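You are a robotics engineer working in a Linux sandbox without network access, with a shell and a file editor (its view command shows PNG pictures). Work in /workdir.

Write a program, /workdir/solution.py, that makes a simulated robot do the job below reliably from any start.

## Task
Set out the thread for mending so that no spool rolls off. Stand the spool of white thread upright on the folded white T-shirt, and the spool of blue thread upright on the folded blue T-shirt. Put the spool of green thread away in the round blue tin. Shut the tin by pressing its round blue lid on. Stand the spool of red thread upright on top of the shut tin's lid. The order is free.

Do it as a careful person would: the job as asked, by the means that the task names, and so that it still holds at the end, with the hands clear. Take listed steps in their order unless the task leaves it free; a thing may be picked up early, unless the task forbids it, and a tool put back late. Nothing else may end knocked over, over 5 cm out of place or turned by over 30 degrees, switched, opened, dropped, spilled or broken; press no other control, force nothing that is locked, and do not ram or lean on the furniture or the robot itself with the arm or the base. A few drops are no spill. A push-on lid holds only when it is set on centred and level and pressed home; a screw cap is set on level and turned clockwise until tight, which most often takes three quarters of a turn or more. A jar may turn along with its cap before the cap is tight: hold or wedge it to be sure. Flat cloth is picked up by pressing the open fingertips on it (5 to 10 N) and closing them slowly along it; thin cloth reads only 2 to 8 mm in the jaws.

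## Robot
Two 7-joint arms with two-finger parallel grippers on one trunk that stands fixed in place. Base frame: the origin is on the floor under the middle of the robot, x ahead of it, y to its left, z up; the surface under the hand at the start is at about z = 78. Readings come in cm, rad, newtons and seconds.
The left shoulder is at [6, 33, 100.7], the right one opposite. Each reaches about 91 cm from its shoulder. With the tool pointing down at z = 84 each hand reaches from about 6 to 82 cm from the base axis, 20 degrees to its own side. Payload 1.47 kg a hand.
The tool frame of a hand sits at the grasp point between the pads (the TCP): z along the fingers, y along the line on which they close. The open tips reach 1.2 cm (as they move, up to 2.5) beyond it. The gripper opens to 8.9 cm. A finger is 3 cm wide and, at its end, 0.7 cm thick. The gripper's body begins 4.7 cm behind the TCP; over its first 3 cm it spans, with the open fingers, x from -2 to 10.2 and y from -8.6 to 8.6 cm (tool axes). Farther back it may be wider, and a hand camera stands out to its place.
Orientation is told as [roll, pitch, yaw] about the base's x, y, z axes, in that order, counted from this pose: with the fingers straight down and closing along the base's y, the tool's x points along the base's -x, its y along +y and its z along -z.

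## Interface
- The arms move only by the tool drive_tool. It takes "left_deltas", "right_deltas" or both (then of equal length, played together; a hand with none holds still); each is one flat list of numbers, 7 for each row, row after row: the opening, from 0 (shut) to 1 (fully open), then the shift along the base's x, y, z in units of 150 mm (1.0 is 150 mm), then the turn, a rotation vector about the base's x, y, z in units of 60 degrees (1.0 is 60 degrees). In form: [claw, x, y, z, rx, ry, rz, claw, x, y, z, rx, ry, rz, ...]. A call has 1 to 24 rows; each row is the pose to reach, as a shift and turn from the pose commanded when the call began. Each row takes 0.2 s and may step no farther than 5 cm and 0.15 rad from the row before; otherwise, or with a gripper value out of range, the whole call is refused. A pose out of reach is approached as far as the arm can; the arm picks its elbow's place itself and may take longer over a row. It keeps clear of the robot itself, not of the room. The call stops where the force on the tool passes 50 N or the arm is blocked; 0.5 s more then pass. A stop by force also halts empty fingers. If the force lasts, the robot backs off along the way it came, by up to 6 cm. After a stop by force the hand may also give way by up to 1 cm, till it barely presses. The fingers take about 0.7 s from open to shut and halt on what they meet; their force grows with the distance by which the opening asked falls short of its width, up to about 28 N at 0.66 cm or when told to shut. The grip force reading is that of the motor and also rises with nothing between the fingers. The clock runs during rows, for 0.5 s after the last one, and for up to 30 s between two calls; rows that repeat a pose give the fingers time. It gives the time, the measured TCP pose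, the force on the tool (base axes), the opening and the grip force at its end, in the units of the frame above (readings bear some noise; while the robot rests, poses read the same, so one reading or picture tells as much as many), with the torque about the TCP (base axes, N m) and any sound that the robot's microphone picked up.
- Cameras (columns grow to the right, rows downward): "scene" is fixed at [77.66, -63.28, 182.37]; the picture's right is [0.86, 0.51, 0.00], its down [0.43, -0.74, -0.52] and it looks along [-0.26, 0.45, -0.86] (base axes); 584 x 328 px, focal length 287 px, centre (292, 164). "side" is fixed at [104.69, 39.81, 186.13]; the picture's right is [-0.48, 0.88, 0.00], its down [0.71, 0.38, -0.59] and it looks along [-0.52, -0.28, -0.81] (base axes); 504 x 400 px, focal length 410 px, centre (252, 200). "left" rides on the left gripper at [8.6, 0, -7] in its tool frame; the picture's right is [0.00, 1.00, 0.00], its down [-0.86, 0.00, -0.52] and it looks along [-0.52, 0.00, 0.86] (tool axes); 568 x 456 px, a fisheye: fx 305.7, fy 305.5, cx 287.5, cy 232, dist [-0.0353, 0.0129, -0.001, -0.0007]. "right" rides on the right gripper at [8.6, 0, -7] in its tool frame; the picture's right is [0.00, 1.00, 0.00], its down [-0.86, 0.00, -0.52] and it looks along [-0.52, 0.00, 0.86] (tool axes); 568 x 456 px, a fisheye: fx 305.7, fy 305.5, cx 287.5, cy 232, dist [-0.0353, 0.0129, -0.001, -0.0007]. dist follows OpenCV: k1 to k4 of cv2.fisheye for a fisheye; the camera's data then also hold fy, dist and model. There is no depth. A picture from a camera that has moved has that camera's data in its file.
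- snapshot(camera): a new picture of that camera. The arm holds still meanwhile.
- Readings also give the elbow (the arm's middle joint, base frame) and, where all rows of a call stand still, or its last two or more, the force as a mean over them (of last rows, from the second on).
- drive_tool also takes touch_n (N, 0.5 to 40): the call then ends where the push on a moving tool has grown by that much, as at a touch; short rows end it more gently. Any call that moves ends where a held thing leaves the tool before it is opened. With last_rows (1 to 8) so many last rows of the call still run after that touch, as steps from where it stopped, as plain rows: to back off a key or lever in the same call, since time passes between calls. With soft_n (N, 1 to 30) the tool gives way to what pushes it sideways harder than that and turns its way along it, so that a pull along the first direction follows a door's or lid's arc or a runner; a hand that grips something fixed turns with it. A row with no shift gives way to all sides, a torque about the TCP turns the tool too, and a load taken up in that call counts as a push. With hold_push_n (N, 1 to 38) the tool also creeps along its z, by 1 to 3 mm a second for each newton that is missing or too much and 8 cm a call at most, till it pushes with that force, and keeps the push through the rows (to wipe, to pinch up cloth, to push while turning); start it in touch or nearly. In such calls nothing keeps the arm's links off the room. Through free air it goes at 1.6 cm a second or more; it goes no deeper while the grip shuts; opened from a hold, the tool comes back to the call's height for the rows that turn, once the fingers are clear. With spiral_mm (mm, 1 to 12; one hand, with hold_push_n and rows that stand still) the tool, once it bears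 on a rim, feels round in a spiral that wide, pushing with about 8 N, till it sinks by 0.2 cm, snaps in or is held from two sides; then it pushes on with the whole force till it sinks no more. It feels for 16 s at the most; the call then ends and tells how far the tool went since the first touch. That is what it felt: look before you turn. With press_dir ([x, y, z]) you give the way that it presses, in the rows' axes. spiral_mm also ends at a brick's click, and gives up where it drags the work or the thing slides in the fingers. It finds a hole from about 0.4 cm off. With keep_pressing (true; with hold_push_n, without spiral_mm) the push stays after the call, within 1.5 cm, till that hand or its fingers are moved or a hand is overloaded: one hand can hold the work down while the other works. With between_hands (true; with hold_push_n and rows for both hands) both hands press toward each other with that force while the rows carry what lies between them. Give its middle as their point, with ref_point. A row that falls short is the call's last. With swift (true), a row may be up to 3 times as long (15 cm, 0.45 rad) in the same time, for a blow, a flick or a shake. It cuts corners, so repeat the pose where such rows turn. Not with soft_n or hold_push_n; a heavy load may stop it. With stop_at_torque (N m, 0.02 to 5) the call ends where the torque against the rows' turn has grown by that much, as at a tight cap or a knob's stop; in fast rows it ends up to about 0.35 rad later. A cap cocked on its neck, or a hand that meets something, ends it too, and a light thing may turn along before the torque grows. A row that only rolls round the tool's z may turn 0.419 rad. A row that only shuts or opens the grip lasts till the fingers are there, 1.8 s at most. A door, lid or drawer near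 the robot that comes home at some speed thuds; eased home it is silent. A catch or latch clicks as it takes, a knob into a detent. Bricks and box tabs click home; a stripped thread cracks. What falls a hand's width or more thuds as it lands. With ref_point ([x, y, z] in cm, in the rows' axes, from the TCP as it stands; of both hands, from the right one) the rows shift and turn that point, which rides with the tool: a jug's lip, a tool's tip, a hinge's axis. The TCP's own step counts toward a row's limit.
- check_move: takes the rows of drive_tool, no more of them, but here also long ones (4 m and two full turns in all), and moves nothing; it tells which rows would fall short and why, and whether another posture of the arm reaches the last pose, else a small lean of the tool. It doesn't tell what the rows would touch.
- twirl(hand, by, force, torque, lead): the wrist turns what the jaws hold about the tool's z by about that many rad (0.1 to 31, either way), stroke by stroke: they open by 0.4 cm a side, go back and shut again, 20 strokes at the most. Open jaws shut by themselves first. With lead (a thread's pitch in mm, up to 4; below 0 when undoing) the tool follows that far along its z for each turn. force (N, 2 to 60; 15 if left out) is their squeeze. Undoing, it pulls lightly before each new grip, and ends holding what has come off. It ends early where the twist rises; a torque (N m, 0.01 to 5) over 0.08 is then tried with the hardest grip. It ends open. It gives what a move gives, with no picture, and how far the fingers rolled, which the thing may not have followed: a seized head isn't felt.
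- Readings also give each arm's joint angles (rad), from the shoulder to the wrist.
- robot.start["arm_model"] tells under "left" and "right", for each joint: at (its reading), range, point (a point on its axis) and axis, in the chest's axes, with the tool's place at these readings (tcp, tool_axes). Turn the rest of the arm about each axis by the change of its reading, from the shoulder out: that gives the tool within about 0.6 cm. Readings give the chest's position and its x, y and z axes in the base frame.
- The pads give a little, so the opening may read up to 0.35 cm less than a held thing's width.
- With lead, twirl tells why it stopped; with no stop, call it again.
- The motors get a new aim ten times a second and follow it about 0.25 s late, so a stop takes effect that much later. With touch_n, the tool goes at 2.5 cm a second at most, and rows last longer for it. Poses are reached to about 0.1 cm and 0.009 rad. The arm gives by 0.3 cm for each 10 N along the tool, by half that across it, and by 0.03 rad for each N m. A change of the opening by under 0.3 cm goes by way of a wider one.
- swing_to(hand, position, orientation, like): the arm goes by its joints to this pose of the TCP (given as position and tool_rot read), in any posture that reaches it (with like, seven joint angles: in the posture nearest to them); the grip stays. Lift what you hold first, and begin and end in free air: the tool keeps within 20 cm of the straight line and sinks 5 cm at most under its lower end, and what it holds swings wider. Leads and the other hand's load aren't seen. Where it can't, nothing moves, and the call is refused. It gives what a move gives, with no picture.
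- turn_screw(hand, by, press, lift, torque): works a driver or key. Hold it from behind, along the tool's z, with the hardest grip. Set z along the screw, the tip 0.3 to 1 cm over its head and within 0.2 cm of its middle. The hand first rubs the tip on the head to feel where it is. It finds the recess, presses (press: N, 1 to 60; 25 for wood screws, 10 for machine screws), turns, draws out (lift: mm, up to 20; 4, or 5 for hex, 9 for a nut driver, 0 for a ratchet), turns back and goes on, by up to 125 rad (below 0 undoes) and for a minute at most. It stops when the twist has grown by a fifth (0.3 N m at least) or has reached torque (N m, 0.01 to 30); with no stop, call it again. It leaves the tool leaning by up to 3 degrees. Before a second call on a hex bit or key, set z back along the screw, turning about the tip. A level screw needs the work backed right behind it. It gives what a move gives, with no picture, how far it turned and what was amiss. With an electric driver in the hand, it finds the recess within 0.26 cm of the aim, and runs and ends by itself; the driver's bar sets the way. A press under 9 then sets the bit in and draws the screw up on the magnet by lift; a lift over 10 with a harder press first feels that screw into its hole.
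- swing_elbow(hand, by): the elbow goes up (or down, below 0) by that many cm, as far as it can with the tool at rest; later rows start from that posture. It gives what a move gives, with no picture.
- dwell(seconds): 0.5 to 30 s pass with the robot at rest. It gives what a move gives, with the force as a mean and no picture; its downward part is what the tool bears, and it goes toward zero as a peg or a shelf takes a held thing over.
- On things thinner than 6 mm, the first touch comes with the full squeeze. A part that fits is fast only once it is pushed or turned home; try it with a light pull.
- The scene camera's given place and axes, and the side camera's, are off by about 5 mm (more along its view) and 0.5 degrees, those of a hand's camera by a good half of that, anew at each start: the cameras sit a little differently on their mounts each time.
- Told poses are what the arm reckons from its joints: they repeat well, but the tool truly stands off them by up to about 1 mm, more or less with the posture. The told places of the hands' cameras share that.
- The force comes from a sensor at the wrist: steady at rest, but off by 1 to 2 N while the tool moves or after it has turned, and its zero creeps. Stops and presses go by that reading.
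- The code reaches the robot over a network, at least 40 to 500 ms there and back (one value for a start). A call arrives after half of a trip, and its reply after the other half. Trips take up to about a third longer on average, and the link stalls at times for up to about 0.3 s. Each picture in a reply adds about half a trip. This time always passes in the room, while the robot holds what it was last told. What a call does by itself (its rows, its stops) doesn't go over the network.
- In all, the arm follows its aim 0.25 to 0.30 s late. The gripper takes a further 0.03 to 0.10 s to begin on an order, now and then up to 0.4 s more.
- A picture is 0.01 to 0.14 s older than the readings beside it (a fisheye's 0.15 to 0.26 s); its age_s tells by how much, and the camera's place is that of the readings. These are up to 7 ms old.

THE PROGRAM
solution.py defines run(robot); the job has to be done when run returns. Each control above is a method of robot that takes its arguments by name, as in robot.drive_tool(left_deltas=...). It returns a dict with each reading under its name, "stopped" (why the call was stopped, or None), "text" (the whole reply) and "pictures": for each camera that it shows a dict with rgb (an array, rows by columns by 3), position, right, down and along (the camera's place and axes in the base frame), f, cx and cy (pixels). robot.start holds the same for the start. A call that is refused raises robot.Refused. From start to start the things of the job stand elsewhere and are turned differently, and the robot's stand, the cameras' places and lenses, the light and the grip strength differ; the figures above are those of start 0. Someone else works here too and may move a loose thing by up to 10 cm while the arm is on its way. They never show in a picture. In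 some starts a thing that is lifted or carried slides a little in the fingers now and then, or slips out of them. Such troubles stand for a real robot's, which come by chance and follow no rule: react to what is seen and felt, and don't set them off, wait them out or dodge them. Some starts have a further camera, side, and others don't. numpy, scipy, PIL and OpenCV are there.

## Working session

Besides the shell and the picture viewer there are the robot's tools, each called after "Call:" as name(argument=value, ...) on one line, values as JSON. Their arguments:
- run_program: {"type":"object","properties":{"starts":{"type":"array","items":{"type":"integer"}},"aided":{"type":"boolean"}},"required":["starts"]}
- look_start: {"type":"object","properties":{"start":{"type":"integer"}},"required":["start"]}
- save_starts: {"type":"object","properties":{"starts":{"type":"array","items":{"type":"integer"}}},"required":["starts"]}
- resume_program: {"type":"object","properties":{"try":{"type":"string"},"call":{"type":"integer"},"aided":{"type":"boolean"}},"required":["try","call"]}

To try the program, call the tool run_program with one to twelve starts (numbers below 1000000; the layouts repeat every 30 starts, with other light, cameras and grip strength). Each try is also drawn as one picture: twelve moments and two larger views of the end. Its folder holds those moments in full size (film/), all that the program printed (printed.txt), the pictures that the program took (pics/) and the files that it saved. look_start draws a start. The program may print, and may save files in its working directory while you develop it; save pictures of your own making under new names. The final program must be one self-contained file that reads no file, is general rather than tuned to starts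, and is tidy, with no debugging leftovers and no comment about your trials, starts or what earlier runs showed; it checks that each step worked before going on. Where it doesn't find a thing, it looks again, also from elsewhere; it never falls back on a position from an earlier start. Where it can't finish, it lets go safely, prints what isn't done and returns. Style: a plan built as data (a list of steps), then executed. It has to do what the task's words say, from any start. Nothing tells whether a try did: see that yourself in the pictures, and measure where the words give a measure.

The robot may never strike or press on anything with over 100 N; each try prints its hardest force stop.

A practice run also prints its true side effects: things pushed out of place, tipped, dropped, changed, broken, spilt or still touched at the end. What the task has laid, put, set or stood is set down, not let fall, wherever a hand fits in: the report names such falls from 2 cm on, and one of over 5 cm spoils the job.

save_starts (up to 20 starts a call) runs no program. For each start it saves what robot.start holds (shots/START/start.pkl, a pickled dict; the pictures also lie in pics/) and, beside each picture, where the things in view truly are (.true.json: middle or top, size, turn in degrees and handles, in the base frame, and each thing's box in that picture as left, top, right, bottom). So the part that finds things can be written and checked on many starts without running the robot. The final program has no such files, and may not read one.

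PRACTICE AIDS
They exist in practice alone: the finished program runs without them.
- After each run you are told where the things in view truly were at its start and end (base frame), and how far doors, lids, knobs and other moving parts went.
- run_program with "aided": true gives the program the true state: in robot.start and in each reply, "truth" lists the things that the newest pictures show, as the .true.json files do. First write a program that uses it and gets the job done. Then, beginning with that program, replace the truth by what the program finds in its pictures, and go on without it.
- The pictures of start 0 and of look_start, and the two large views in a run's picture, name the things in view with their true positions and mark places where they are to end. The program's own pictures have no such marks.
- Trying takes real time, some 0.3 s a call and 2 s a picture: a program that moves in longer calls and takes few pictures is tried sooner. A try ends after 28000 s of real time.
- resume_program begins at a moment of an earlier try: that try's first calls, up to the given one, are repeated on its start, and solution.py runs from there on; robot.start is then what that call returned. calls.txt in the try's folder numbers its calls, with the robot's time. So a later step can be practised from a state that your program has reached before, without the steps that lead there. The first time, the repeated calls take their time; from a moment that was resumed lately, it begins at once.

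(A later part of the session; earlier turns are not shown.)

```bash
cd /workdir && cat src/b_see.py
```

```text
# ---------------------------------------------------------------- seeing

CLOSE, FAR = 28.0, 66.0


def arc(radius, height, first, last, count):
    """Points and tangents of an arc about a round thing's axis; at 0 degrees it faces the camera."""
    return [[(radius * np.cos(a), radius * np.sin(a), height), (-np.sin(a), np.cos(a), 0.0)]
            for a in np.radians(np.linspace(first, last, count))]


SPOOL_OUTLINE = np.array(
    arc(SPOOL_RADIUS, SPOOL_HEIGHT / 2, 100, 260, 9)
    + arc(SPOOL_RADIUS, -SPOOL_HEIGHT / 2, -70, 70, 7)
    + arc(SPOOL_RADIUS, SPOOL_HEIGHT / 2 - FLANGE_HEIGHT, -65, 65, 7)
    + arc(THREAD_RADIUS, FLANGE_HEIGHT - SPOOL_HEIGHT / 2, -50, 50, 5)
    + [[(0.0, side * THREAD_RADIUS, height), UP] for side in (-1, 1) for height in np.linspace(-1.3, 1.0, 5)])
LID_FROM_ABOVE = np.array(arc(LID_RADIUS, 0.0, 0, 352, 44) + arc(KNOB_RADIUS, KNOB_HEIGHT, 0, 324, 10))
LID_FROM_ASIDE = np.array(
    arc(LID_RADIUS, 0.0, 85, 275, 26) + arc(LID_RADIUS, -LID_HEIGHT, -70, 70, 18)
    + arc(KNOB_RADIUS, KNOB_HEIGHT, 90, 270, 6))
TIN_OUTLINE = np.array(arc(TIN_RADIUS, 0.0, 0, 351, 40) + arc(TIN_RADIUS, TABLE_Z - RIM_Z, -70, 70, 14))
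RIM_OUTLINE = TIN_OUTLINE[:40]


@dataclass
class Sighting:
    """A round thing's middle and axis, and how well a picture bears them out."""
    centre: np.ndarray
    axis: np.ndarray
    score: float
    colour: str = None

    @property
    def upright(self):
        return self.axis[2] > 0.9999


def tones(rgb):
    """Logarithmic colours, in which contrasts don't depend on the light's strength."""
    return np.log(rgb + 12.0)


def whiteness(rgb):
    return tones(rgb).min(-1)


def blueness(rgb):
    other = rgb[..., :2].max(-1)
    return (rgb[..., 2] - other) / (rgb[..., 2] + other + 12.0)


class View:
    """A picture from a hand's fisheye camera, with the hand's own parts masked."""

    def __init__(self, picture, tcp, rotation, width, mount_error=(0.0, 0.0, 0.0)):
        self.tcp, self.rotation, self.width = tcp, rotation, width
        self.rgb = cv2.GaussianBlur(np.asarray(picture["rgb"], np.float32), (0, 0), 0.7)
        self.origin = np.asarray(picture["position"], float) + rotation @ mount_error
        self.axes = np.array([picture[k] for k in ("right", "down", "along")], float)
        self.focal = np.float32([picture["f"], picture.get("fy", picture["f"])])
        self.centre = np.float32([picture["cx"], picture["cy"]])
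        self.bend = np.float32([*picture["dist"][::-1], 1.0])

    @cached_property
    def free(self):
        """Which pixels show the room and not the hand."""
        rows, columns = self.rgb.shape[:2]
        v, u = np.mgrid[:rows, :columns]
        free = (np.hypot(u - self.centre[0], v - self.centre[1]) < 1.02 * self.focal[0]).astype(np.uint8)
        free[int(0.89 * rows):] = 0
        inner, tip = self.width / 2 - 0.15, tip_reach(self.width) + 0.25
        finger = [(inner, tip), (inner + 1.1, tip), (inner + 2.0, -1.0), (inner, -3.0), (inner + 2.0, -3.0)]
        link = [(inner, -1.0), (inner + 2.0, -1.0), (inner + 4.5, -3.2), (inner + 4.5, -5.0), (inner, -5.0)]
        for part, side in product((finger, link), (-1, 1)):
            corners = np.array([(x, side * y, z) for x in (-1.7, 1.7) for y, z in part])
            hull = cv2.convexHull(self.project(self.tcp + corners @ self.rotation.T).astype(np.int32))
            cv2.fillConvexPoly(free, hull, 0)
        return free

    @cached_property
    def edges(self):
        """Each pixel's edge direction (a doubled angle, of length near 1 if clear of the grain) and whether it's free."""
        down, right = np.gradient(tones(self.rgb), axis=(0, 1))
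        xx, yy, xy = (cv2.GaussianBlur(p.sum(-1), (0, 0), 0.8) for p in (right * right, down * down, right * down))
        grain = np.percentile((xx + yy)[self.free > 0], 30) + 1e-6
        free = ndimage.binary_erosion(self.free, iterations=2)
        weight = free / (xx + yy + 2 * grain)
        return np.dstack([weight * (xx - yy), weight * 2 * xy, free]).astype(np.float32)

    @cached_property
    def white_level(self):
        return np.percentile(whiteness(self.rgb), 99.5)

    def project(self, points):
        x, y, z = np.tensordot(self.axes, points - self.origin, (1, -1)).astype(np.float32)
        off_axis = np.maximum(np.sqrt(x * x + y * y), 1e-9)
        angle = np.minimum(np.arctan2(off_axis, z), 1.4)
        scale = angle * np.polyval(self.bend, angle * angle) / off_axis
        return np.stack([x * scale * self.focal[0] + self.centre[0], y * scale * self.focal[1] + self.centre[1]], -1)

    def sample(self, points):
        """The colours at an array of points, and which of the points are in sight."""
        pixels = self.project(points).reshape(-1, points.shape[-2], 2)
        colours = cv2.remap(self.rgb, pixels, None, cv2.INTER_LINEAR, borderMode=cv2.BORDER_REPLICATE)
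        seen = cv2.remap(self.free, pixels, None, cv2.INTER_NEAREST) > 0
        return colours.reshape(points.shape), seen.reshape(points.shape[:-1])

    def frames(self, centres, axes):
        """For round things: the radius that faces the camera, the one across it, and the axis' nearer end."""
        sight = self.origin - centres
        along = (axes * sight).sum(-1, keepdims=True)
        facing, axes = unit(sight - along * axes), np.where(along < 0, -axes, axes)
        return np.stack([facing, np.cross(axes, facing), axes], -2)

    def agreement(self, outline, centres, axes):
        """How well the edges follow an outline at each of many poses, up to 1; straight edges don't count."""
        frames = self.frames(centres, axes)
        points = centres[:, None] + outline[:, 0] @ frames
        pixels = self.project(points)
        x, y = np.moveaxis(self.project(points + 0.05 * outline[:, 1] @ frames) - pixels, -1, 0)
        expected = np.dstack([y * y - x * x, -2 * x * y]) / (x * x + y * y + 1e-9)[..., None]
        found, seen = np.split(cv2.remap(self.edges, pixels, None, cv2.INTER_LINEAR), [2], axis=-1)
        expected = seen * (expected - (seen * expected).sum(1, keepdims=True) / (seen.sum(1, keepdims=True) + 1e-6))
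        return (found * expected).sum((1, 2)) / np.maximum((expected ** 2).sum((1, 2)), 0.75 * len(outline))

    def search(self, outline, centres, axes, count):
        """The poses, out of those given, that agree best with the edges; one for each place."""
        centres, axes = (a.reshape(-1, 3) for a in np.broadcast_arrays(centres, axes))
        scores = np.concatenate([[]] + [self.agreement(outline, centres[i:i + 2000], axes[i:i + 2000])
                                        for i in range(0, len(centres), 2000)])
        found = []
        while len(found) < count and scores.max(initial=0.0) > 0.25:
            best = scores.argmax()
            found.append(Sighting(centres[best], axes[best], scores[best]))
            scores[apart(centres, centres[best]) < 2.0] = 0.0
        return found

    def settle(self, outline, guess, depth=0.0, tilt=0.0):
        """Refines a pose in ever smaller steps; depth and tilt say how free it is along the sight and to turn."""
        centre, axis, random = guess.centre, guess.axis, np.random.default_rng(0)
        for step in (0.25, 0.2, 0.15, 0.1, 0.06, 0.03):
            shift, slide, turn = (step * random.normal(size=(250, n)) for n in (3, 1, 3))
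            centres = centre + shift * [1, 1, 0] + depth * slide * unit(self.origin - centre)
            axes = unit(axis + tilt * turn)
            best = np.argsort(self.agreement(outline, centres, axes))[-8:]
            centre, axis = centres[best].mean(0), unit(axes[best].mean(0))
        return Sighting(centre, axis, self.agreement(outline, centre[None], axis[None])[0])

    def slid_to(self, point, z):
        """The point at height z on the same line of sight."""
        return self.origin + (point - self.origin) * (z - self.origin[2]) / (point[2] - self.origin[2])

    def distance(self, points):
        return np.linalg.norm(points - self.origin, axis=-1)

    def blue_share(self, points):
        """The share of these points that look blue, or None if few of them are in sight."""
        if len(points) < 20:
            return None
        rgb, seen = self.sample(points)
        return float(np.mean(blueness(rgb)[seen] > 0.15)) if seen.sum() >= 20 else None


class FixedView(View):
    """A picture from the fixed camera, whose plain lens is told as a fisheye's series for the tangent."""

    def __init__(self, picture):
        super().__init__({"dist": [1 / 3, 2 / 15, 17 / 315, 62 / 2835], **picture}, None, np.eye(3), 0.0)
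        self.free = np.ones(self.rgb.shape[:2], np.uint8)


def find_mount_error(views):
    """How far a hand's camera sits off its told place (tool axes), from the outline of the black fingers."""
    def outline(width):
        inner, outer, tip, half = width / 2, width / 2 + FINGER_THICKNESS, tip_reach(width), FINGER_WIDTH / 2
        edges = [((half, outer, tip - 0.2), (half, outer, tip - 1.3), (0, 1, 0)),
                 ((half, inner + 0.2, tip), (half, outer - 0.15, tip), (0, 0, 1)),
                 ((half - 0.5, inner, tip), (0.3 - half, inner, tip), (0, -1, 0.6)),
                 ((-half, inner, tip - 0.5), (-half, inner, tip - 3.0), (0, -1, 0))]
        pairs = np.array([(point, outward) for a, b, outward in edges for point in np.linspace(a, b, 6)])
        pairs = np.concatenate([pairs, pairs * [1, -1, 1]])
        return pairs[:, 0], pairs[:, 1]

    def contrast(errors, gap):
        total = 0.0
        for view in views:
            points, outward = outline(view.width)
            inside, outside = (
                tones(view.sample(view.tcp + (points + k * outward - errors[:, None]) @ view.rotation.T)[0].max(-1))
                for k in (-gap, gap))
            total = total + np.clip(outside - inside, -0.2, 0.8).mean(-1)
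        return total

    frame = views[0].axes @ views[0].rotation
    best = np.zeros(3)
    for step in (0.16, 0.04, 0.015):
        across, along = np.arange(-7, 8) * step, np.arange(-7, 8) * 2 * step
        errors = best + np.stack(np.meshgrid(across, across, along), -1).reshape(-1, 3) @ frame
        best = errors[contrast(errors, max(step, 0.05)).argmax()]
    return best


def fit_circle(view, guess, radius, skirt=0.0):
    """The exact centre of a level circle of known radius, or the guess itself if too few edges agree.

    A skirt hangs below the circle: where it faces the camera, its lower edge is the outline.
    """
    rays, centre = spokes(180), guess
    for band in (1.0, 0.5, 0.4):
        offsets = np.arange(-band, band + 1e-6, 0.025)
        base = centre - skirt * (rays @ (view.origin - centre) > radius)[:, None] * UP
        rgb, seen = view.sample(base[:, None] + rays[:, None] * (radius + offsets)[None, :, None])
        pixel = view.distance(centre) / view.focal[0] / 0.025
        slope = ndimage.gaussian_filter1d(tones(rgb), 0.6 * pixel, axis=1, order=1) * pixel
        energy = ndimage.gaussian_filter((slope ** 2).sum(-1), (0.7, pixel), mode=("wrap", "nearest"))
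        best = energy.argmax(1)
        usable = seen.all(1) & (energy.max(1) > 0.012 ** 2) & (best > 0) & (best < len(offsets) - 1)
        if usable.sum() < 40:
            return guess
        found = (radius + offsets[best])[usable]
        terms = np.column_stack([rays[usable, :2], np.ones(usable.sum())])
        picks = np.random.default_rng(0).integers(len(found), size=(200, 3))
        trials = np.einsum("nij,nj->ni", np.linalg.pinv(terms[picks]), found[picks])
        agree = np.abs(trials @ terms.T - found) < max(0.06, 0.025 * pixel)
        agree = agree[agree.sum(1).argmax()]
        dx, dy, size = np.linalg.lstsq(terms[agree], found[agree], rcond=None)[0]
        if abs(size - radius) > 1.5:
            return guess
        centre = view.origin + (centre + [dx, dy, 0.0] - view.origin) * radius / size
    return centre if agree.sum() >= 50 else guess


def best_of(sightings):
    return max((s for s in sightings if s), key=lambda s: s.score, default=None)


def disc_points(view, disc, radius):
    rings = spokes(24)[None] * np.linspace(0.3, 0.9, 6)[:, None, None] * radius
    return disc.centre + rings.reshape(-1, 3) @ view.frames(disc.centre, disc.axis)


def find_tin(view):
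    """The middle of the open tin's rim, or None. The tin is blue outside and bare inside."""
    def is_tin(rim):
        facing = spokes(48)[spokes(48) @ (view.origin - rim.centre) > TIN_RADIUS + 3.0]
        wall = rim.centre + TIN_RADIUS * facing[None] - np.arange(1.5, 7.0)[:, None, None] * UP
        outside, inside = view.blue_share(wall.reshape(-1, 3)), view.blue_share(disc_points(view, rim, TIN_RADIUS))
        return rim.score > 0.55 and inside is not None and inside < 0.15 and (outside is None or outside > 0.25)

    places = raster(0.4) + (RIM_Z - TABLE_Z) * UP
    guesses = view.search(RIM_OUTLINE, places[view.distance(places) < FAR], UP, 4)
    tin = best_of(filter(is_tin, (view.settle(RIM_OUTLINE, guess) for guess in guesses)))
    if tin and view.distance(tin.centre) < CLOSE:
        tin.centre = at_height(fit_circle(view, tin.centre, TIN_RADIUS), RIM_Z)
    return tin


def shows_tin_moved(view, tin):
    """Whether a view from afar shows the tin clearly off the place where it was."""
    found = view.search(TIN_OUTLINE, raster(0.4, tin, 13.0) + (RIM_Z - TABLE_Z) * UP, UP, 1)
    return any(rim.score > 0.55 and apart(rim.centre, tin) > 3.0 for rim in found)


def find_lid(view, centres, axes):
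    """The middle and axis of the blue lid's top, sought from the given poses; or None. A level lid is likelier."""
    def is_lid(lid):
        return lid.score > 0.6 and (view.blue_share(disc_points(view, lid, LID_RADIUS)) or 0.0) > 0.3

    def levelled(lid):
        close = view.distance(lid.centre) < CLOSE
        level = min((LOOSE_LID_Z, SHUT_LID_Z), key=lambda z: abs(z - lid.centre[2]))
        if np.arccos(lid.axis[2]) > (0.12 if close else 0.2) or abs(lid.centre[2] - level) > (1.0 if close else 1.8):
            return lid
        centre = fit_circle(view, lid.centre, LID_RADIUS, LID_HEIGHT) if close else view.slid_to(lid.centre, level)
        return Sighting(at_height(centre, level), UP, lid.score + 0.08)

    under = np.linalg.norm(np.cross(view.origin - centres, axes), axis=-1) < LID_RADIUS + 3.0
    aside = ~under & (view.distance(centres) < FAR)
    lids = [view.settle(outline, guess, 3.0, 0.25)
            for outline, poses in ((LID_FROM_ABOVE, under), (LID_FROM_ASIDE, aside))
            for guess in view.search(outline, centres[poses], axes[poses], 4)]
    return best_of(map(levelled, filter(is_lid, lids)))


def colour_name(rgb):
    """Names a thread's colour, given as a share of the flange's white."""
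    red, green, blue = rgb / rgb.mean()
    leads = {"red": red - max(green, blue), "green": green - max(red, blue), "blue": blue - max(red, green)}
    name = max(leads, key=leads.get)
    if leads[name] > 0.2:
        return name
    return "white" if leads[name] < 0.1 and rgb.mean() > 0.3 else None


def examine_spool(view, spool):
    """Tells whether an outline has a spool's white flanges, and names its thread.

    The hole in the top flange adds to the score; the axis of a lying spool is turned to point to that end.
    """
    def colours(parts):
        return view.sample(spool.centre + np.array(parts)[:, 0] @ frame)[0]

    frame = view.frames(spool.centre, spool.axis)
    side_on, _, end_on = frame @ unit(view.origin - spool.centre)
    end = SPOOL_HEIGHT / 2
    rims = arc(SPOOL_RADIUS, end - 0.17, -40, 40, 6) + arc(SPOOL_RADIUS, 0.17 - end, -40, 40, 6)
    flange = colours(arc(0.9, end, 0, 330, 12) if end_on > 0.35 else rims)
    white = np.median(flange, axis=0)
    bare = end - FLANGE_HEIGHT - 0.2 - 0.3 * end_on / max(side_on, 0.01)
    if bare > 0.5:
        thread = colours([p for height in np.linspace(-1.2, bare, 5) for p in arc(THREAD_RADIUS, height, -25, 25, 3)])
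        spool.colour = colour_name(np.median(thread, axis=0) / np.maximum(white, 1.0))
    middle = colours(arc(0.1, end, 0, 270, 4) + arc(0.25, end, 0, 315, 8))
    shows_hole = whiteness(middle).min() < whiteness(flange).min() - 0.08
    spool.score += 0.2 * (shows_hole and end_on > 0.35)
    if not spool.upright:
        spool.axis = frame[2] if shows_hole else -frame[2]
    return view.white_level - whiteness(white) < 1.15 and np.ptp(tones(white)) < 0.3


def find_spools(view, floors, support, lying):
    """The spools that stand, or those that lie, over these floor points; support(places) gives floor heights."""
    rise = SPOOL_RADIUS if lying else SPOOL_HEIGHT / 2
    places = floors + rise * UP
    places = places[(view.distance(places) < FAR) & view.sample(places)[1]]
    spools = []
    for guess in view.search(SPOOL_OUTLINE, places, spokes(24)[:12, None] if lying else UP, 20 if lying else 10):
        levels = support(guess.centre + 2.5 * spokes(8)) + rise
        by_a_step = np.ptp(levels) > 1.0 and view.distance(guess.centre) < CLOSE
        spool = view.settle(SPOOL_OUTLINE, guess, 4.0 * by_a_step, 0.7 * lying)
        if by_a_step:
            z = spool.centre[2]
            z = np.clip(z, levels.min(), levels.max()) if lying else levels[np.abs(levels - z).argmin()]
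            spool.centre = view.slid_to(spool.centre, z)
        if spool.score > 0.38 and not (lying and abs(spool.axis[2]) > 0.75) and examine_spool(view, spool):
            spools.append(spool)
    return spools


def find_shirt(view, colour):
    """The corners of the folded shirt of this colour, with a score; or None."""
    def mean(window):
        return cv2.filter2D(cloth, -1, window / window.sum(), borderType=cv2.BORDER_REPLICATE)

    places = raster(1.0) + (SHIRT_Z - TABLE_Z) * UP
    rgb, seen = view.sample(places)
    if colour == "blue":
        cloth = np.clip(blueness(rgb) / 0.08 - 1.0, 0, 1)
    else:
        white = whiteness(rgb)
        cloth = np.clip((white - np.percentile(white[seen], 40)) / 0.25 - 0.8, 0, 1)
        cloth *= tones(rgb).max(-1) - white < 0.3
    cloth = np.where(seen, cloth, 0.3)
    half = np.array(SHIRT_SIZE) / 2
    offsets = raster(1.0, (0.5, 0.5), 25.5)[..., :2]
    best = None
    for spoke in spokes(60)[:30]:
        axes = np.array([spoke[:2], [-spoke[1], spoke[0]]])
        beyond = (np.abs(offsets @ axes.T) - half).max(-1)
        score = mean(beyond < -0.5) - 0.5 * mean((beyond > 0) & (beyond < 2.0))
        centre = places.reshape(-1, 3)[score.argmax(), :2]
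        if score.max() > (best[1] if best else 0.62):
            best = centre + (np.array([(1, 1), (-1, 1), (-1, -1), (1, -1)]) * half) @ axes, score.max()
    return best


# ---------------------------------------------------------------- what is where

class Terrain:
    """The heights of the table and the things on it, each thing widened by a margin."""
    CELL = 0.2

    def __init__(self, heights, margin):
        size = 2 * round(margin / self.CELL) + 1
        self.heights = cv2.dilate(heights, cv2.getStructuringElement(cv2.MORPH_ELLIPSE, (size, size)))

    def headroom(self, points):
        """How far the lowest of a set of points stands over what is under it."""
        cells = np.rint((points[..., :2] - np.array(WORK_AREA)[:, 0]) / self.CELL).astype(int)
        cells = np.clip(cells, 0, np.array(self.heights.shape) - 1)
        return (points[..., 2] - self.heights[cells[..., 0], cells[..., 1]]).min(-1)


class Scene:
    """What the pictures have shown of the shirts, the tin, its lid and the spools."""

    def __init__(self):
        self.shirts, self.spools, self.unnamed = {}, {}, []
        self.tin = self.lid = self.lid_place = None
        self.shut = False

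    def note_shirts(self, views):
        for colour in ("white", "blue"):
            found = [shirt for shirt in (find_shirt(view, colour) for view in views) if shirt]
            if found:
                self.shirts[colour] = max(found, key=lambda shirt: shirt[1])[0]

    def note_tin(self, views):
        """Takes the open tin's place from these views; tells whether they show it."""
        tin = best_of(find_tin(view) for view in views)
        if tin:
            self.tin = tin.centre
        return tin is not None

    def note_lid(self, views, around=None):
        """Takes the lid's pose from these views; it may lie flat, rest on the tin or lean against it."""
        floors = raster(0.5, around, 14.0).reshape(-1, 3)
        rests = [(floors, LOOSE_LID_Z, 0.0), (floors, SHUT_LID_Z, 0.0)]
        middle = np.zeros(3) if self.tin is None else self.tin
        by_tin = floors[apart(floors, middle) < 24.0]
        rests += [(by_tin, SHUT_LID_Z + 0.5, tilt) for tilt in (0.12, 0.25)]
        rests += [(by_tin, TABLE_Z + LID_RADIUS * np.sin(tilt) + LID_HEIGHT * np.cos(tilt), tilt)
                  for tilt in np.arange(0.15, 1.0, 0.13)]
        centres = np.concatenate([places + (z - TABLE_Z) * UP for places, z, _ in rests])
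        axes = np.concatenate([np.cos(tilt) * UP + np.sin(tilt) * unit((places - middle) * [1, 1, 0])
                               for places, _, tilt in rests])
        lid = best_of(find_lid(view, centres, axes) for view in views)
        if lid is None:
            return False
        self.shut = self.shut and lid.centre[2] > RIM_Z - 2.5
        if self.shut:
            lid.centre, lid.axis = at_height(lid.centre, SHUT_LID_Z), UP
            self.tin = at_height(lid.centre, RIM_Z)
        self.lid = lid
        if self.lid_lies_flat or self.lid_place is None:
            self.lid_place = lid.centre
        return True

    def note_spools(self, views, wanted, around=None):
        """Takes the spools' poses from these views and gives the colours seen; a wanted one may also lie."""
        def seek(lying):
            return [spool for view in views for spool in find_spools(view, floors, self.support, lying)
                    if self.credible(view, spool)]

        floors = raster(0.4, around, 16.0)
        floors[..., 2] = self.support(floors)
        found = seek(lying=False)
        if not {spool.colour for spool in found if spool.score > 0.8}.issuperset(wanted):
            found += seek(lying=True)
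        named, unnamed = {}, []
        for spool in sorted(found, key=lambda s: (s.colour is None, -s.score)):
            if any(apart(spool.centre, other.centre) < 2.4 for other in [*named.values(), *unnamed]):
                continue
            if spool.colour is None:
                unnamed.append(spool)
            elif not (spool.colour == "green" and self.shut):
                named.setdefault(spool.colour, spool)
        self.spools.update(named)
        if around is None:
            self.unnamed = unnamed
        self.unnamed = [s for s in self.unnamed if all(apart(s.centre, n.centre) > 2.4 for n in named.values())]
        return set(named)

    def credible(self, view, spool):
        """Whether a sighting is clear enough. One whose thread is hidden is named only by a known spool's place."""
        if self.tin_hides(view, spool.centre + SPOOL_RADIUS * UP):
            return False
        if self.lid and apart(spool.centre, self.lid.centre) < 2.0:
            return False
        if self.tin_hides(view, spool.centre - SPOOL_RADIUS * UP):
            spool.colour = None
        for colour, known in self.spools.items():
            if apart(known.centre, spool.centre) < 1.2 and known.upright == spool.upright:
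                spool.colour = spool.colour or colour
                return spool.score > 0.56
        if spool.colour not in ("white", None):
            return spool.score > 0.68
        on_white_shirt = "white" in self.shirts and inset(self.shirts["white"], spool.centre) > 1.5
        return spool.score > (0.58 if on_white_shirt else 0.74)

    def tin_hides(self, view, point):
        if self.tin is None or point[2] > RIM_Z:
            return False
        return (apart(view.slid_to(point, RIM_Z), self.tin) < TIN_RADIUS) != (apart(point, self.tin) < TIN_RADIUS)

    @property
    def lid_lies_flat(self):
        return self.lid.upright and self.lid.centre[2] < RIM_Z - 2.5

    def support(self, places, with_lid=True):
        """The heights of the surfaces on which a spool would rest at these places."""
        heights = np.full(places.shape[:-1], TABLE_Z, np.float32)
        for corners in self.shirts.values():
            heights[inset(corners, places) > -0.5] = SHIRT_Z
        if self.tin is not None:
            heights[apart(places, self.tin) < TIN_RADIUS] = TIN_FLOOR_Z
        if self.lid and with_lid:
            offsets = (places - self.lid.centre)[..., :2]
            rises = -offsets @ self.lid.axis[:2] / self.lid.axis[2]
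            under = np.hypot(apart(places, self.lid.centre), rises) < LID_RADIUS + 0.1
            heights[under] = (self.lid.centre[2] + LID_DOME + rises)[under]
        return heights

    def heights(self, without=None, surveyed_to=0.0):
        """A raster of the heights that a hand has to clear. Behind the tin and at the sides anything may stand."""
        places = raster(Terrain.CELL)
        heights = self.support(places, with_lid=without != "lid")
        posts = [(spool.centre + along * spool.axis, SPOOL_RADIUS, SPOOL_HEIGHT / 2 if spool.upright else SPOOL_RADIUS)
                 for spool in [*self.spools.values(), *self.unnamed] if without is None or spool.colour != without
                 for along in ([0.0] if spool.upright else [-1.2, 0.0, 1.2])]
        if self.lid and without != "lid":
            posts.append((self.lid.centre + KNOB_HEIGHT * self.lid.axis, KNOB_RADIUS + 0.1, 0.0))
        tops = [(apart(places, centre) < radius, centre[2] + rise) for centre, radius, rise in posts]
        if self.tin is not None:
            tops.append((np.abs(apart(places, self.tin) - TIN_RADIUS + 0.1) < 0.35, RIM_Z))
            tops.append((places[..., 0] > max(self.tin[0] + 15.0, surveyed_to), TABLE_Z + 14.0))
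        for cells, z in tops:
            heights[cells] = np.maximum(heights[cells], z)
        heights[:, [0, -1]] = SAFE_Z
        return heights

    def places_for(self, target):
        """Where on a target a spool's foot may be set."""
        if target == "lid":
            return list(self.lid.centre + LID_DOME * UP + 3.7 * spokes(12))
        if target == "tin":
            return [at_height(self.tin, TIN_FLOOR_Z)]
        return [at_height(self.shirts[target].mean(0), SHIRT_Z)]

    def free_places(self, spool):
        """Flat, open places between and on the shirts, the roomiest first."""
        places = raster(4.0).reshape(-1, 3)
        rings = self.support(places[:, None] + np.concatenate([5.0 * spokes(8), [UP]]))
        places[:, 2] = rings[:, -1]
        hull = cv2.convexHull(np.concatenate([*self.shirts.values()]).astype(np.float32))[:, 0]
        things = [(other.centre, SPOOL_HEIGHT / 2) for other in [*self.spools.values(), *self.unnamed]
                  if other is not spool] + [(self.tin, TIN_RADIUS), (self.lid.centre, LID_RADIUS - 2.0)]
        room = np.min([apart(places, centre) - radius for centre, radius in things], axis=0)
        merit = np.minimum(room, 12.0) - 0.1 * apart(places, spool.centre)
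        usable = (np.ptp(rings, axis=1) < 0.1) & (inset(hull, places) > 6.0) & (room > 4.0)
        return list(places[usable][np.argsort(-merit[usable])])

    def is_on(self, target, spool):
        """Whether a spool is in the tin, or stands well inside the edge of a shirt or of the shut lid."""
        if target == "tin":
            return apart(spool.centre, self.tin) < TIN_RADIUS and spool.centre[2] < RIM_Z
        if target == "lid":
            return self.shut and spool.upright and apart(spool.centre, self.lid.centre) < LID_RADIUS - 2.5
        return spool.upright and inset(self.shirts[target], spool.centre) > 3.0
```

```bash
cd /workdir && cat src/c_move.py
```

```text
# ---------------------------------------------------------------- moving

class Pose(NamedTuple):
    """A TCP position with the tool's yaw and its lean about the closing line."""
    position: np.ndarray
    yaw: float
    lean: float = 0.0

    @property
    def rotation(self):
        return tool_rotation(self.yaw, self.lean)

    def raised(self, by):
        return self._replace(position=self.position + by * UP)

    def at_z(self, z):
        return self.raised(z - self.position[2])


@cache
def hand_outline(width):
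    """Points on the fingers, their links, the camera and the wrist, in the tool's axes."""
    tip, outer = tip_reach(width), width / 2 + FINGER_THICKNESS
    profile = [(width / 2, tip), (outer, tip), (outer + 0.2, 0.3), (outer + 1.0, -1.8), (outer + 2.4, -3.3), (7.4, -4.7)]
    points = [(x, side * y, z) for a, b in zip(profile, profile[1:]) for y, z in np.linspace(a, b, 4)
              for x in np.linspace(-1.5, 1.5, 4) for side in (-1, 1)]
    points += product((-2.0, 0.0, 2.0), np.linspace(-7.4, 7.4, 15), [-4.7])
    points += product(np.linspace(3.0, 10.2, 8), np.linspace(-4.0, 4.0, 7), [-5.7])
    points += [(5.0 * x, 5.0 * y, z) for x, y, _ in spokes(16) for z in np.arange(-8.0, -28.0, -2.5)]
    return np.array(points)


class Hand:
    """One arm with its gripper and camera."""

    def __init__(self, robot, name, readings):
        self.robot, self.name, self.readings = robot, name, readings
        self.side = 1.0 if name == "left" else -1.0
        self.shoulder = np.add(readings["chest position"], readings["arm_model"][name]["point"][0])
        self.yaw_aim = readings[f"{name}_tool_rot"][2]
        self.opening = FULL_WIDTH
        self.grip = None
        self.sounds = ""
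        self.mount_error = None
        self.first_view = View(readings["pictures"][name], self.position, self.rotation, self.width)

    @property
    def position(self):
        return np.array(self.readings[f"{self.name}_position"], float)

    @property
    def rotation(self):
        return Rotation.from_euler("xyz", self.readings[f"{self.name}_tool_rot"]).as_matrix() @ TOOL_DOWN

    @property
    def pose(self):
        (_, across_x, _), (_, across_y, _), (camera_z, _, fingers_z) = self.rotation
        yaw = self.yaw_aim + wrapped(np.arctan2(-across_x, across_y) - self.yaw_aim)
        return Pose(self.position, yaw, np.arctan2(camera_z, -fingers_z))

    @property
    def width(self):
        return self.readings[f"{self.name}_width"]

    @property
    def push(self):
        """The upward force on the tool."""
        return self.readings[f"{self.name}_ft_force"][2]

    def yaw_at(self, place, turn=LEAST_TURN):
        """The yaw at which the last joint, over this place, is wound by so much."""
        return np.arctan2(place[1] - self.shoulder[1], place[0] - self.shoulder[0]) + self.side * turn

    def turn_for(self, place, yaw):
        """How far the last joint has to be wound for this yaw over this place."""
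        return self.side * (yaw - self.yaw_at(place, 0.0)) % (2 * np.pi)

    def spare_reach(self, pose):
        """By how much the arm could stretch farther at this pose."""
        back = -pose.rotation[:, 2]
        to_wrist = pose.position + WRIST_LENGTH * back - self.shoulder
        along = to_wrist @ back
        return ARM_LENGTH - np.hypot(along, np.linalg.norm(to_wrist - along * back) - WRIST_OFFSET)

    def reaches(self, pose):
        """Whether the arm reaches this pose and can come down to it from above."""
        return self.spare_reach(pose.at_z(max(pose.position[2] + 6.0, RIM_Z + 6.0))) > 0.5

    def capped(self, pose):
        """The pose, lowered as far as the arm's reach demands."""
        while pose.position[2] > RIM_Z and self.spare_reach(pose) < 0.4:
            pose = pose.raised(-0.5)
        return pose

    def look(self):
        picture = self.robot.snapshot(camera=self.name)["pictures"][self.name]
        shot = picture, self.position, self.rotation, self.width
        if self.mount_error is None:
            self.mount_error = find_mount_error([self.first_view, View(*shot)])
        return View(*shot, self.mount_error)

    def drive(self, rows, **options):
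        """Plays rows of (shift, rotation vector); gives the reason if the call was stopped."""
        claw = self.opening / FULL_WIDTH
        flat = [float(x) for shift, turn in rows for x in (claw, *(shift / 15.0), *(turn / (np.pi / 3)))]
        reply = self.robot.drive_tool(**{f"{self.name}_deltas": flat}, **options)
        self.readings.update(reply)
        self.sounds += " ".join(line for line in reply["text"].splitlines() if line.startswith("heard"))
        return reply["stopped"]

    def hold_still(self, rows=2, **options):
        return self.drive([(np.zeros(3), np.zeros(3))] * rows, **options)

    def follow(self, poses, step, **options):
        """Goes through poses in straight lines; gives the reason if stopped."""
        path = [np.hstack(self.pose)]
        for goal in map(np.hstack, poses):
            change = goal - path[-1]
            count = max(np.linalg.norm(change[:3]) / step, np.linalg.norm(change[3:]) / 0.11, 1.0)
            path += list(np.linspace(path[-1], goal, int(np.ceil(count)) + 1)[1:])
        path = np.array(path[1:] + path[-1:])
        for part in np.array_split(path, int(np.ceil(len(path) / 24))):
            position, rotation = self.position, self.rotation
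            if np.linalg.norm(part[0, :3] - position) > step + 1.0:
                return "the arm fell short"
            self.yaw_aim = part[len(part) // 2, 3]
            rows = [(row[:3] - position, Rotation.from_matrix(tool_rotation(*row[3:]) @ rotation.T).as_rotvec())
                    for row in part]
            stopped = self.drive(rows, **options)
            if stopped:
                return stopped
        return None

    def move(self, *poses, step=1.5):
        """Like follow, but it is a Trouble not to arrive."""
        stopped = self.follow(poses, step)
        if not stopped and np.linalg.norm(self.position - poses[-1].position) > 0.3:
            stopped = self.follow(poses[-1:], 1.0)
        if stopped or np.linalg.norm(self.position - poses[-1].position) > 0.8:
            raise Trouble(f"the {self.name} hand didn't arrive ({stopped or 'it fell short'})")

    def feel_to(self, pose, step=0.5, force=3.0):
        """Goes slowly to a pose and tells whether it touched something on the way."""
        return self.follow([pose], step, touch_n=force) is not None

    def sink_to(self, pose):
        """Goes slowly to a pose; it is a Trouble to touch anything."""
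        if np.linalg.norm(self.position - pose.position) > 0.3 and self.feel_to(pose):
            self.check_grip()
            raise Trouble(f"something is in the {self.name} hand's way")

    def travel(self, goal, heights, margin, step):
        """Crosses to above a pose, no higher than it takes for hand and load to clear the heights by a margin."""
        outline = hand_outline(round(max(self.width, self.opening), 1))
        if self.grip:
            outline = np.concatenate([outline, self.grip.load])
        start, end = np.hstack(self.pose), np.hstack(goal)
        count = max(apart(start, end) / step, np.linalg.norm((end - start)[3:]) / 0.11, 1.0)
        poses = [Pose(row[:3], *row[3:]) for row in np.linspace(start, end, int(np.ceil(count)) + 1)]
        places = np.array([pose.position for pose in poses])
        needed = places[:, 2] + margin - Terrain(heights, 2.0).headroom(
            np.array([pose.position + outline @ pose.rotation.T for pose in poses]))
        arriving = apart(places, end) < TIN_RADIUS
        needed[arriving] = np.maximum.accumulate(needed[arriving])
        levels = np.maximum((needed - apart(places[:, None], places)).max(1), places[:, 2])
        poses = [self.capped(pose.at_z(z)) for pose, z in zip(poses, levels)]
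        if poses[0].position[2] > start[2] + 0.3:
            self.move(poses[0], step=1.2)
            self.check_grip()
        self.move(*poses[1:], step=1.25 * step)
        self.check_grip()

    def set_opening(self, opening):
        self.opening = opening
        if self.hold_still():
            self.hold_still()

    def check_grip(self):
        if self.grip and abs(self.width - self.grip.span) > 0.65:
            raise Trouble(f"the {self.name} hand doesn't hold the {self.grip.thing} (any more)")

    def go_high(self, spot, yaw):
        """Rises and goes to a high spot, given as for the left hand."""
        pose = Pose(np.multiply(spot, [1.0, self.side, 1.0]), self.side * yaw)
        if np.linalg.norm(self.position - pose.position) > 1.0:
            if self.position[2] < SAFE_Z - 1.0:
                self.move(self.capped(self.pose.at_z(SAFE_Z)))
            self.opening = FULL_WIDTH
            self.move(pose, step=3.8)
```

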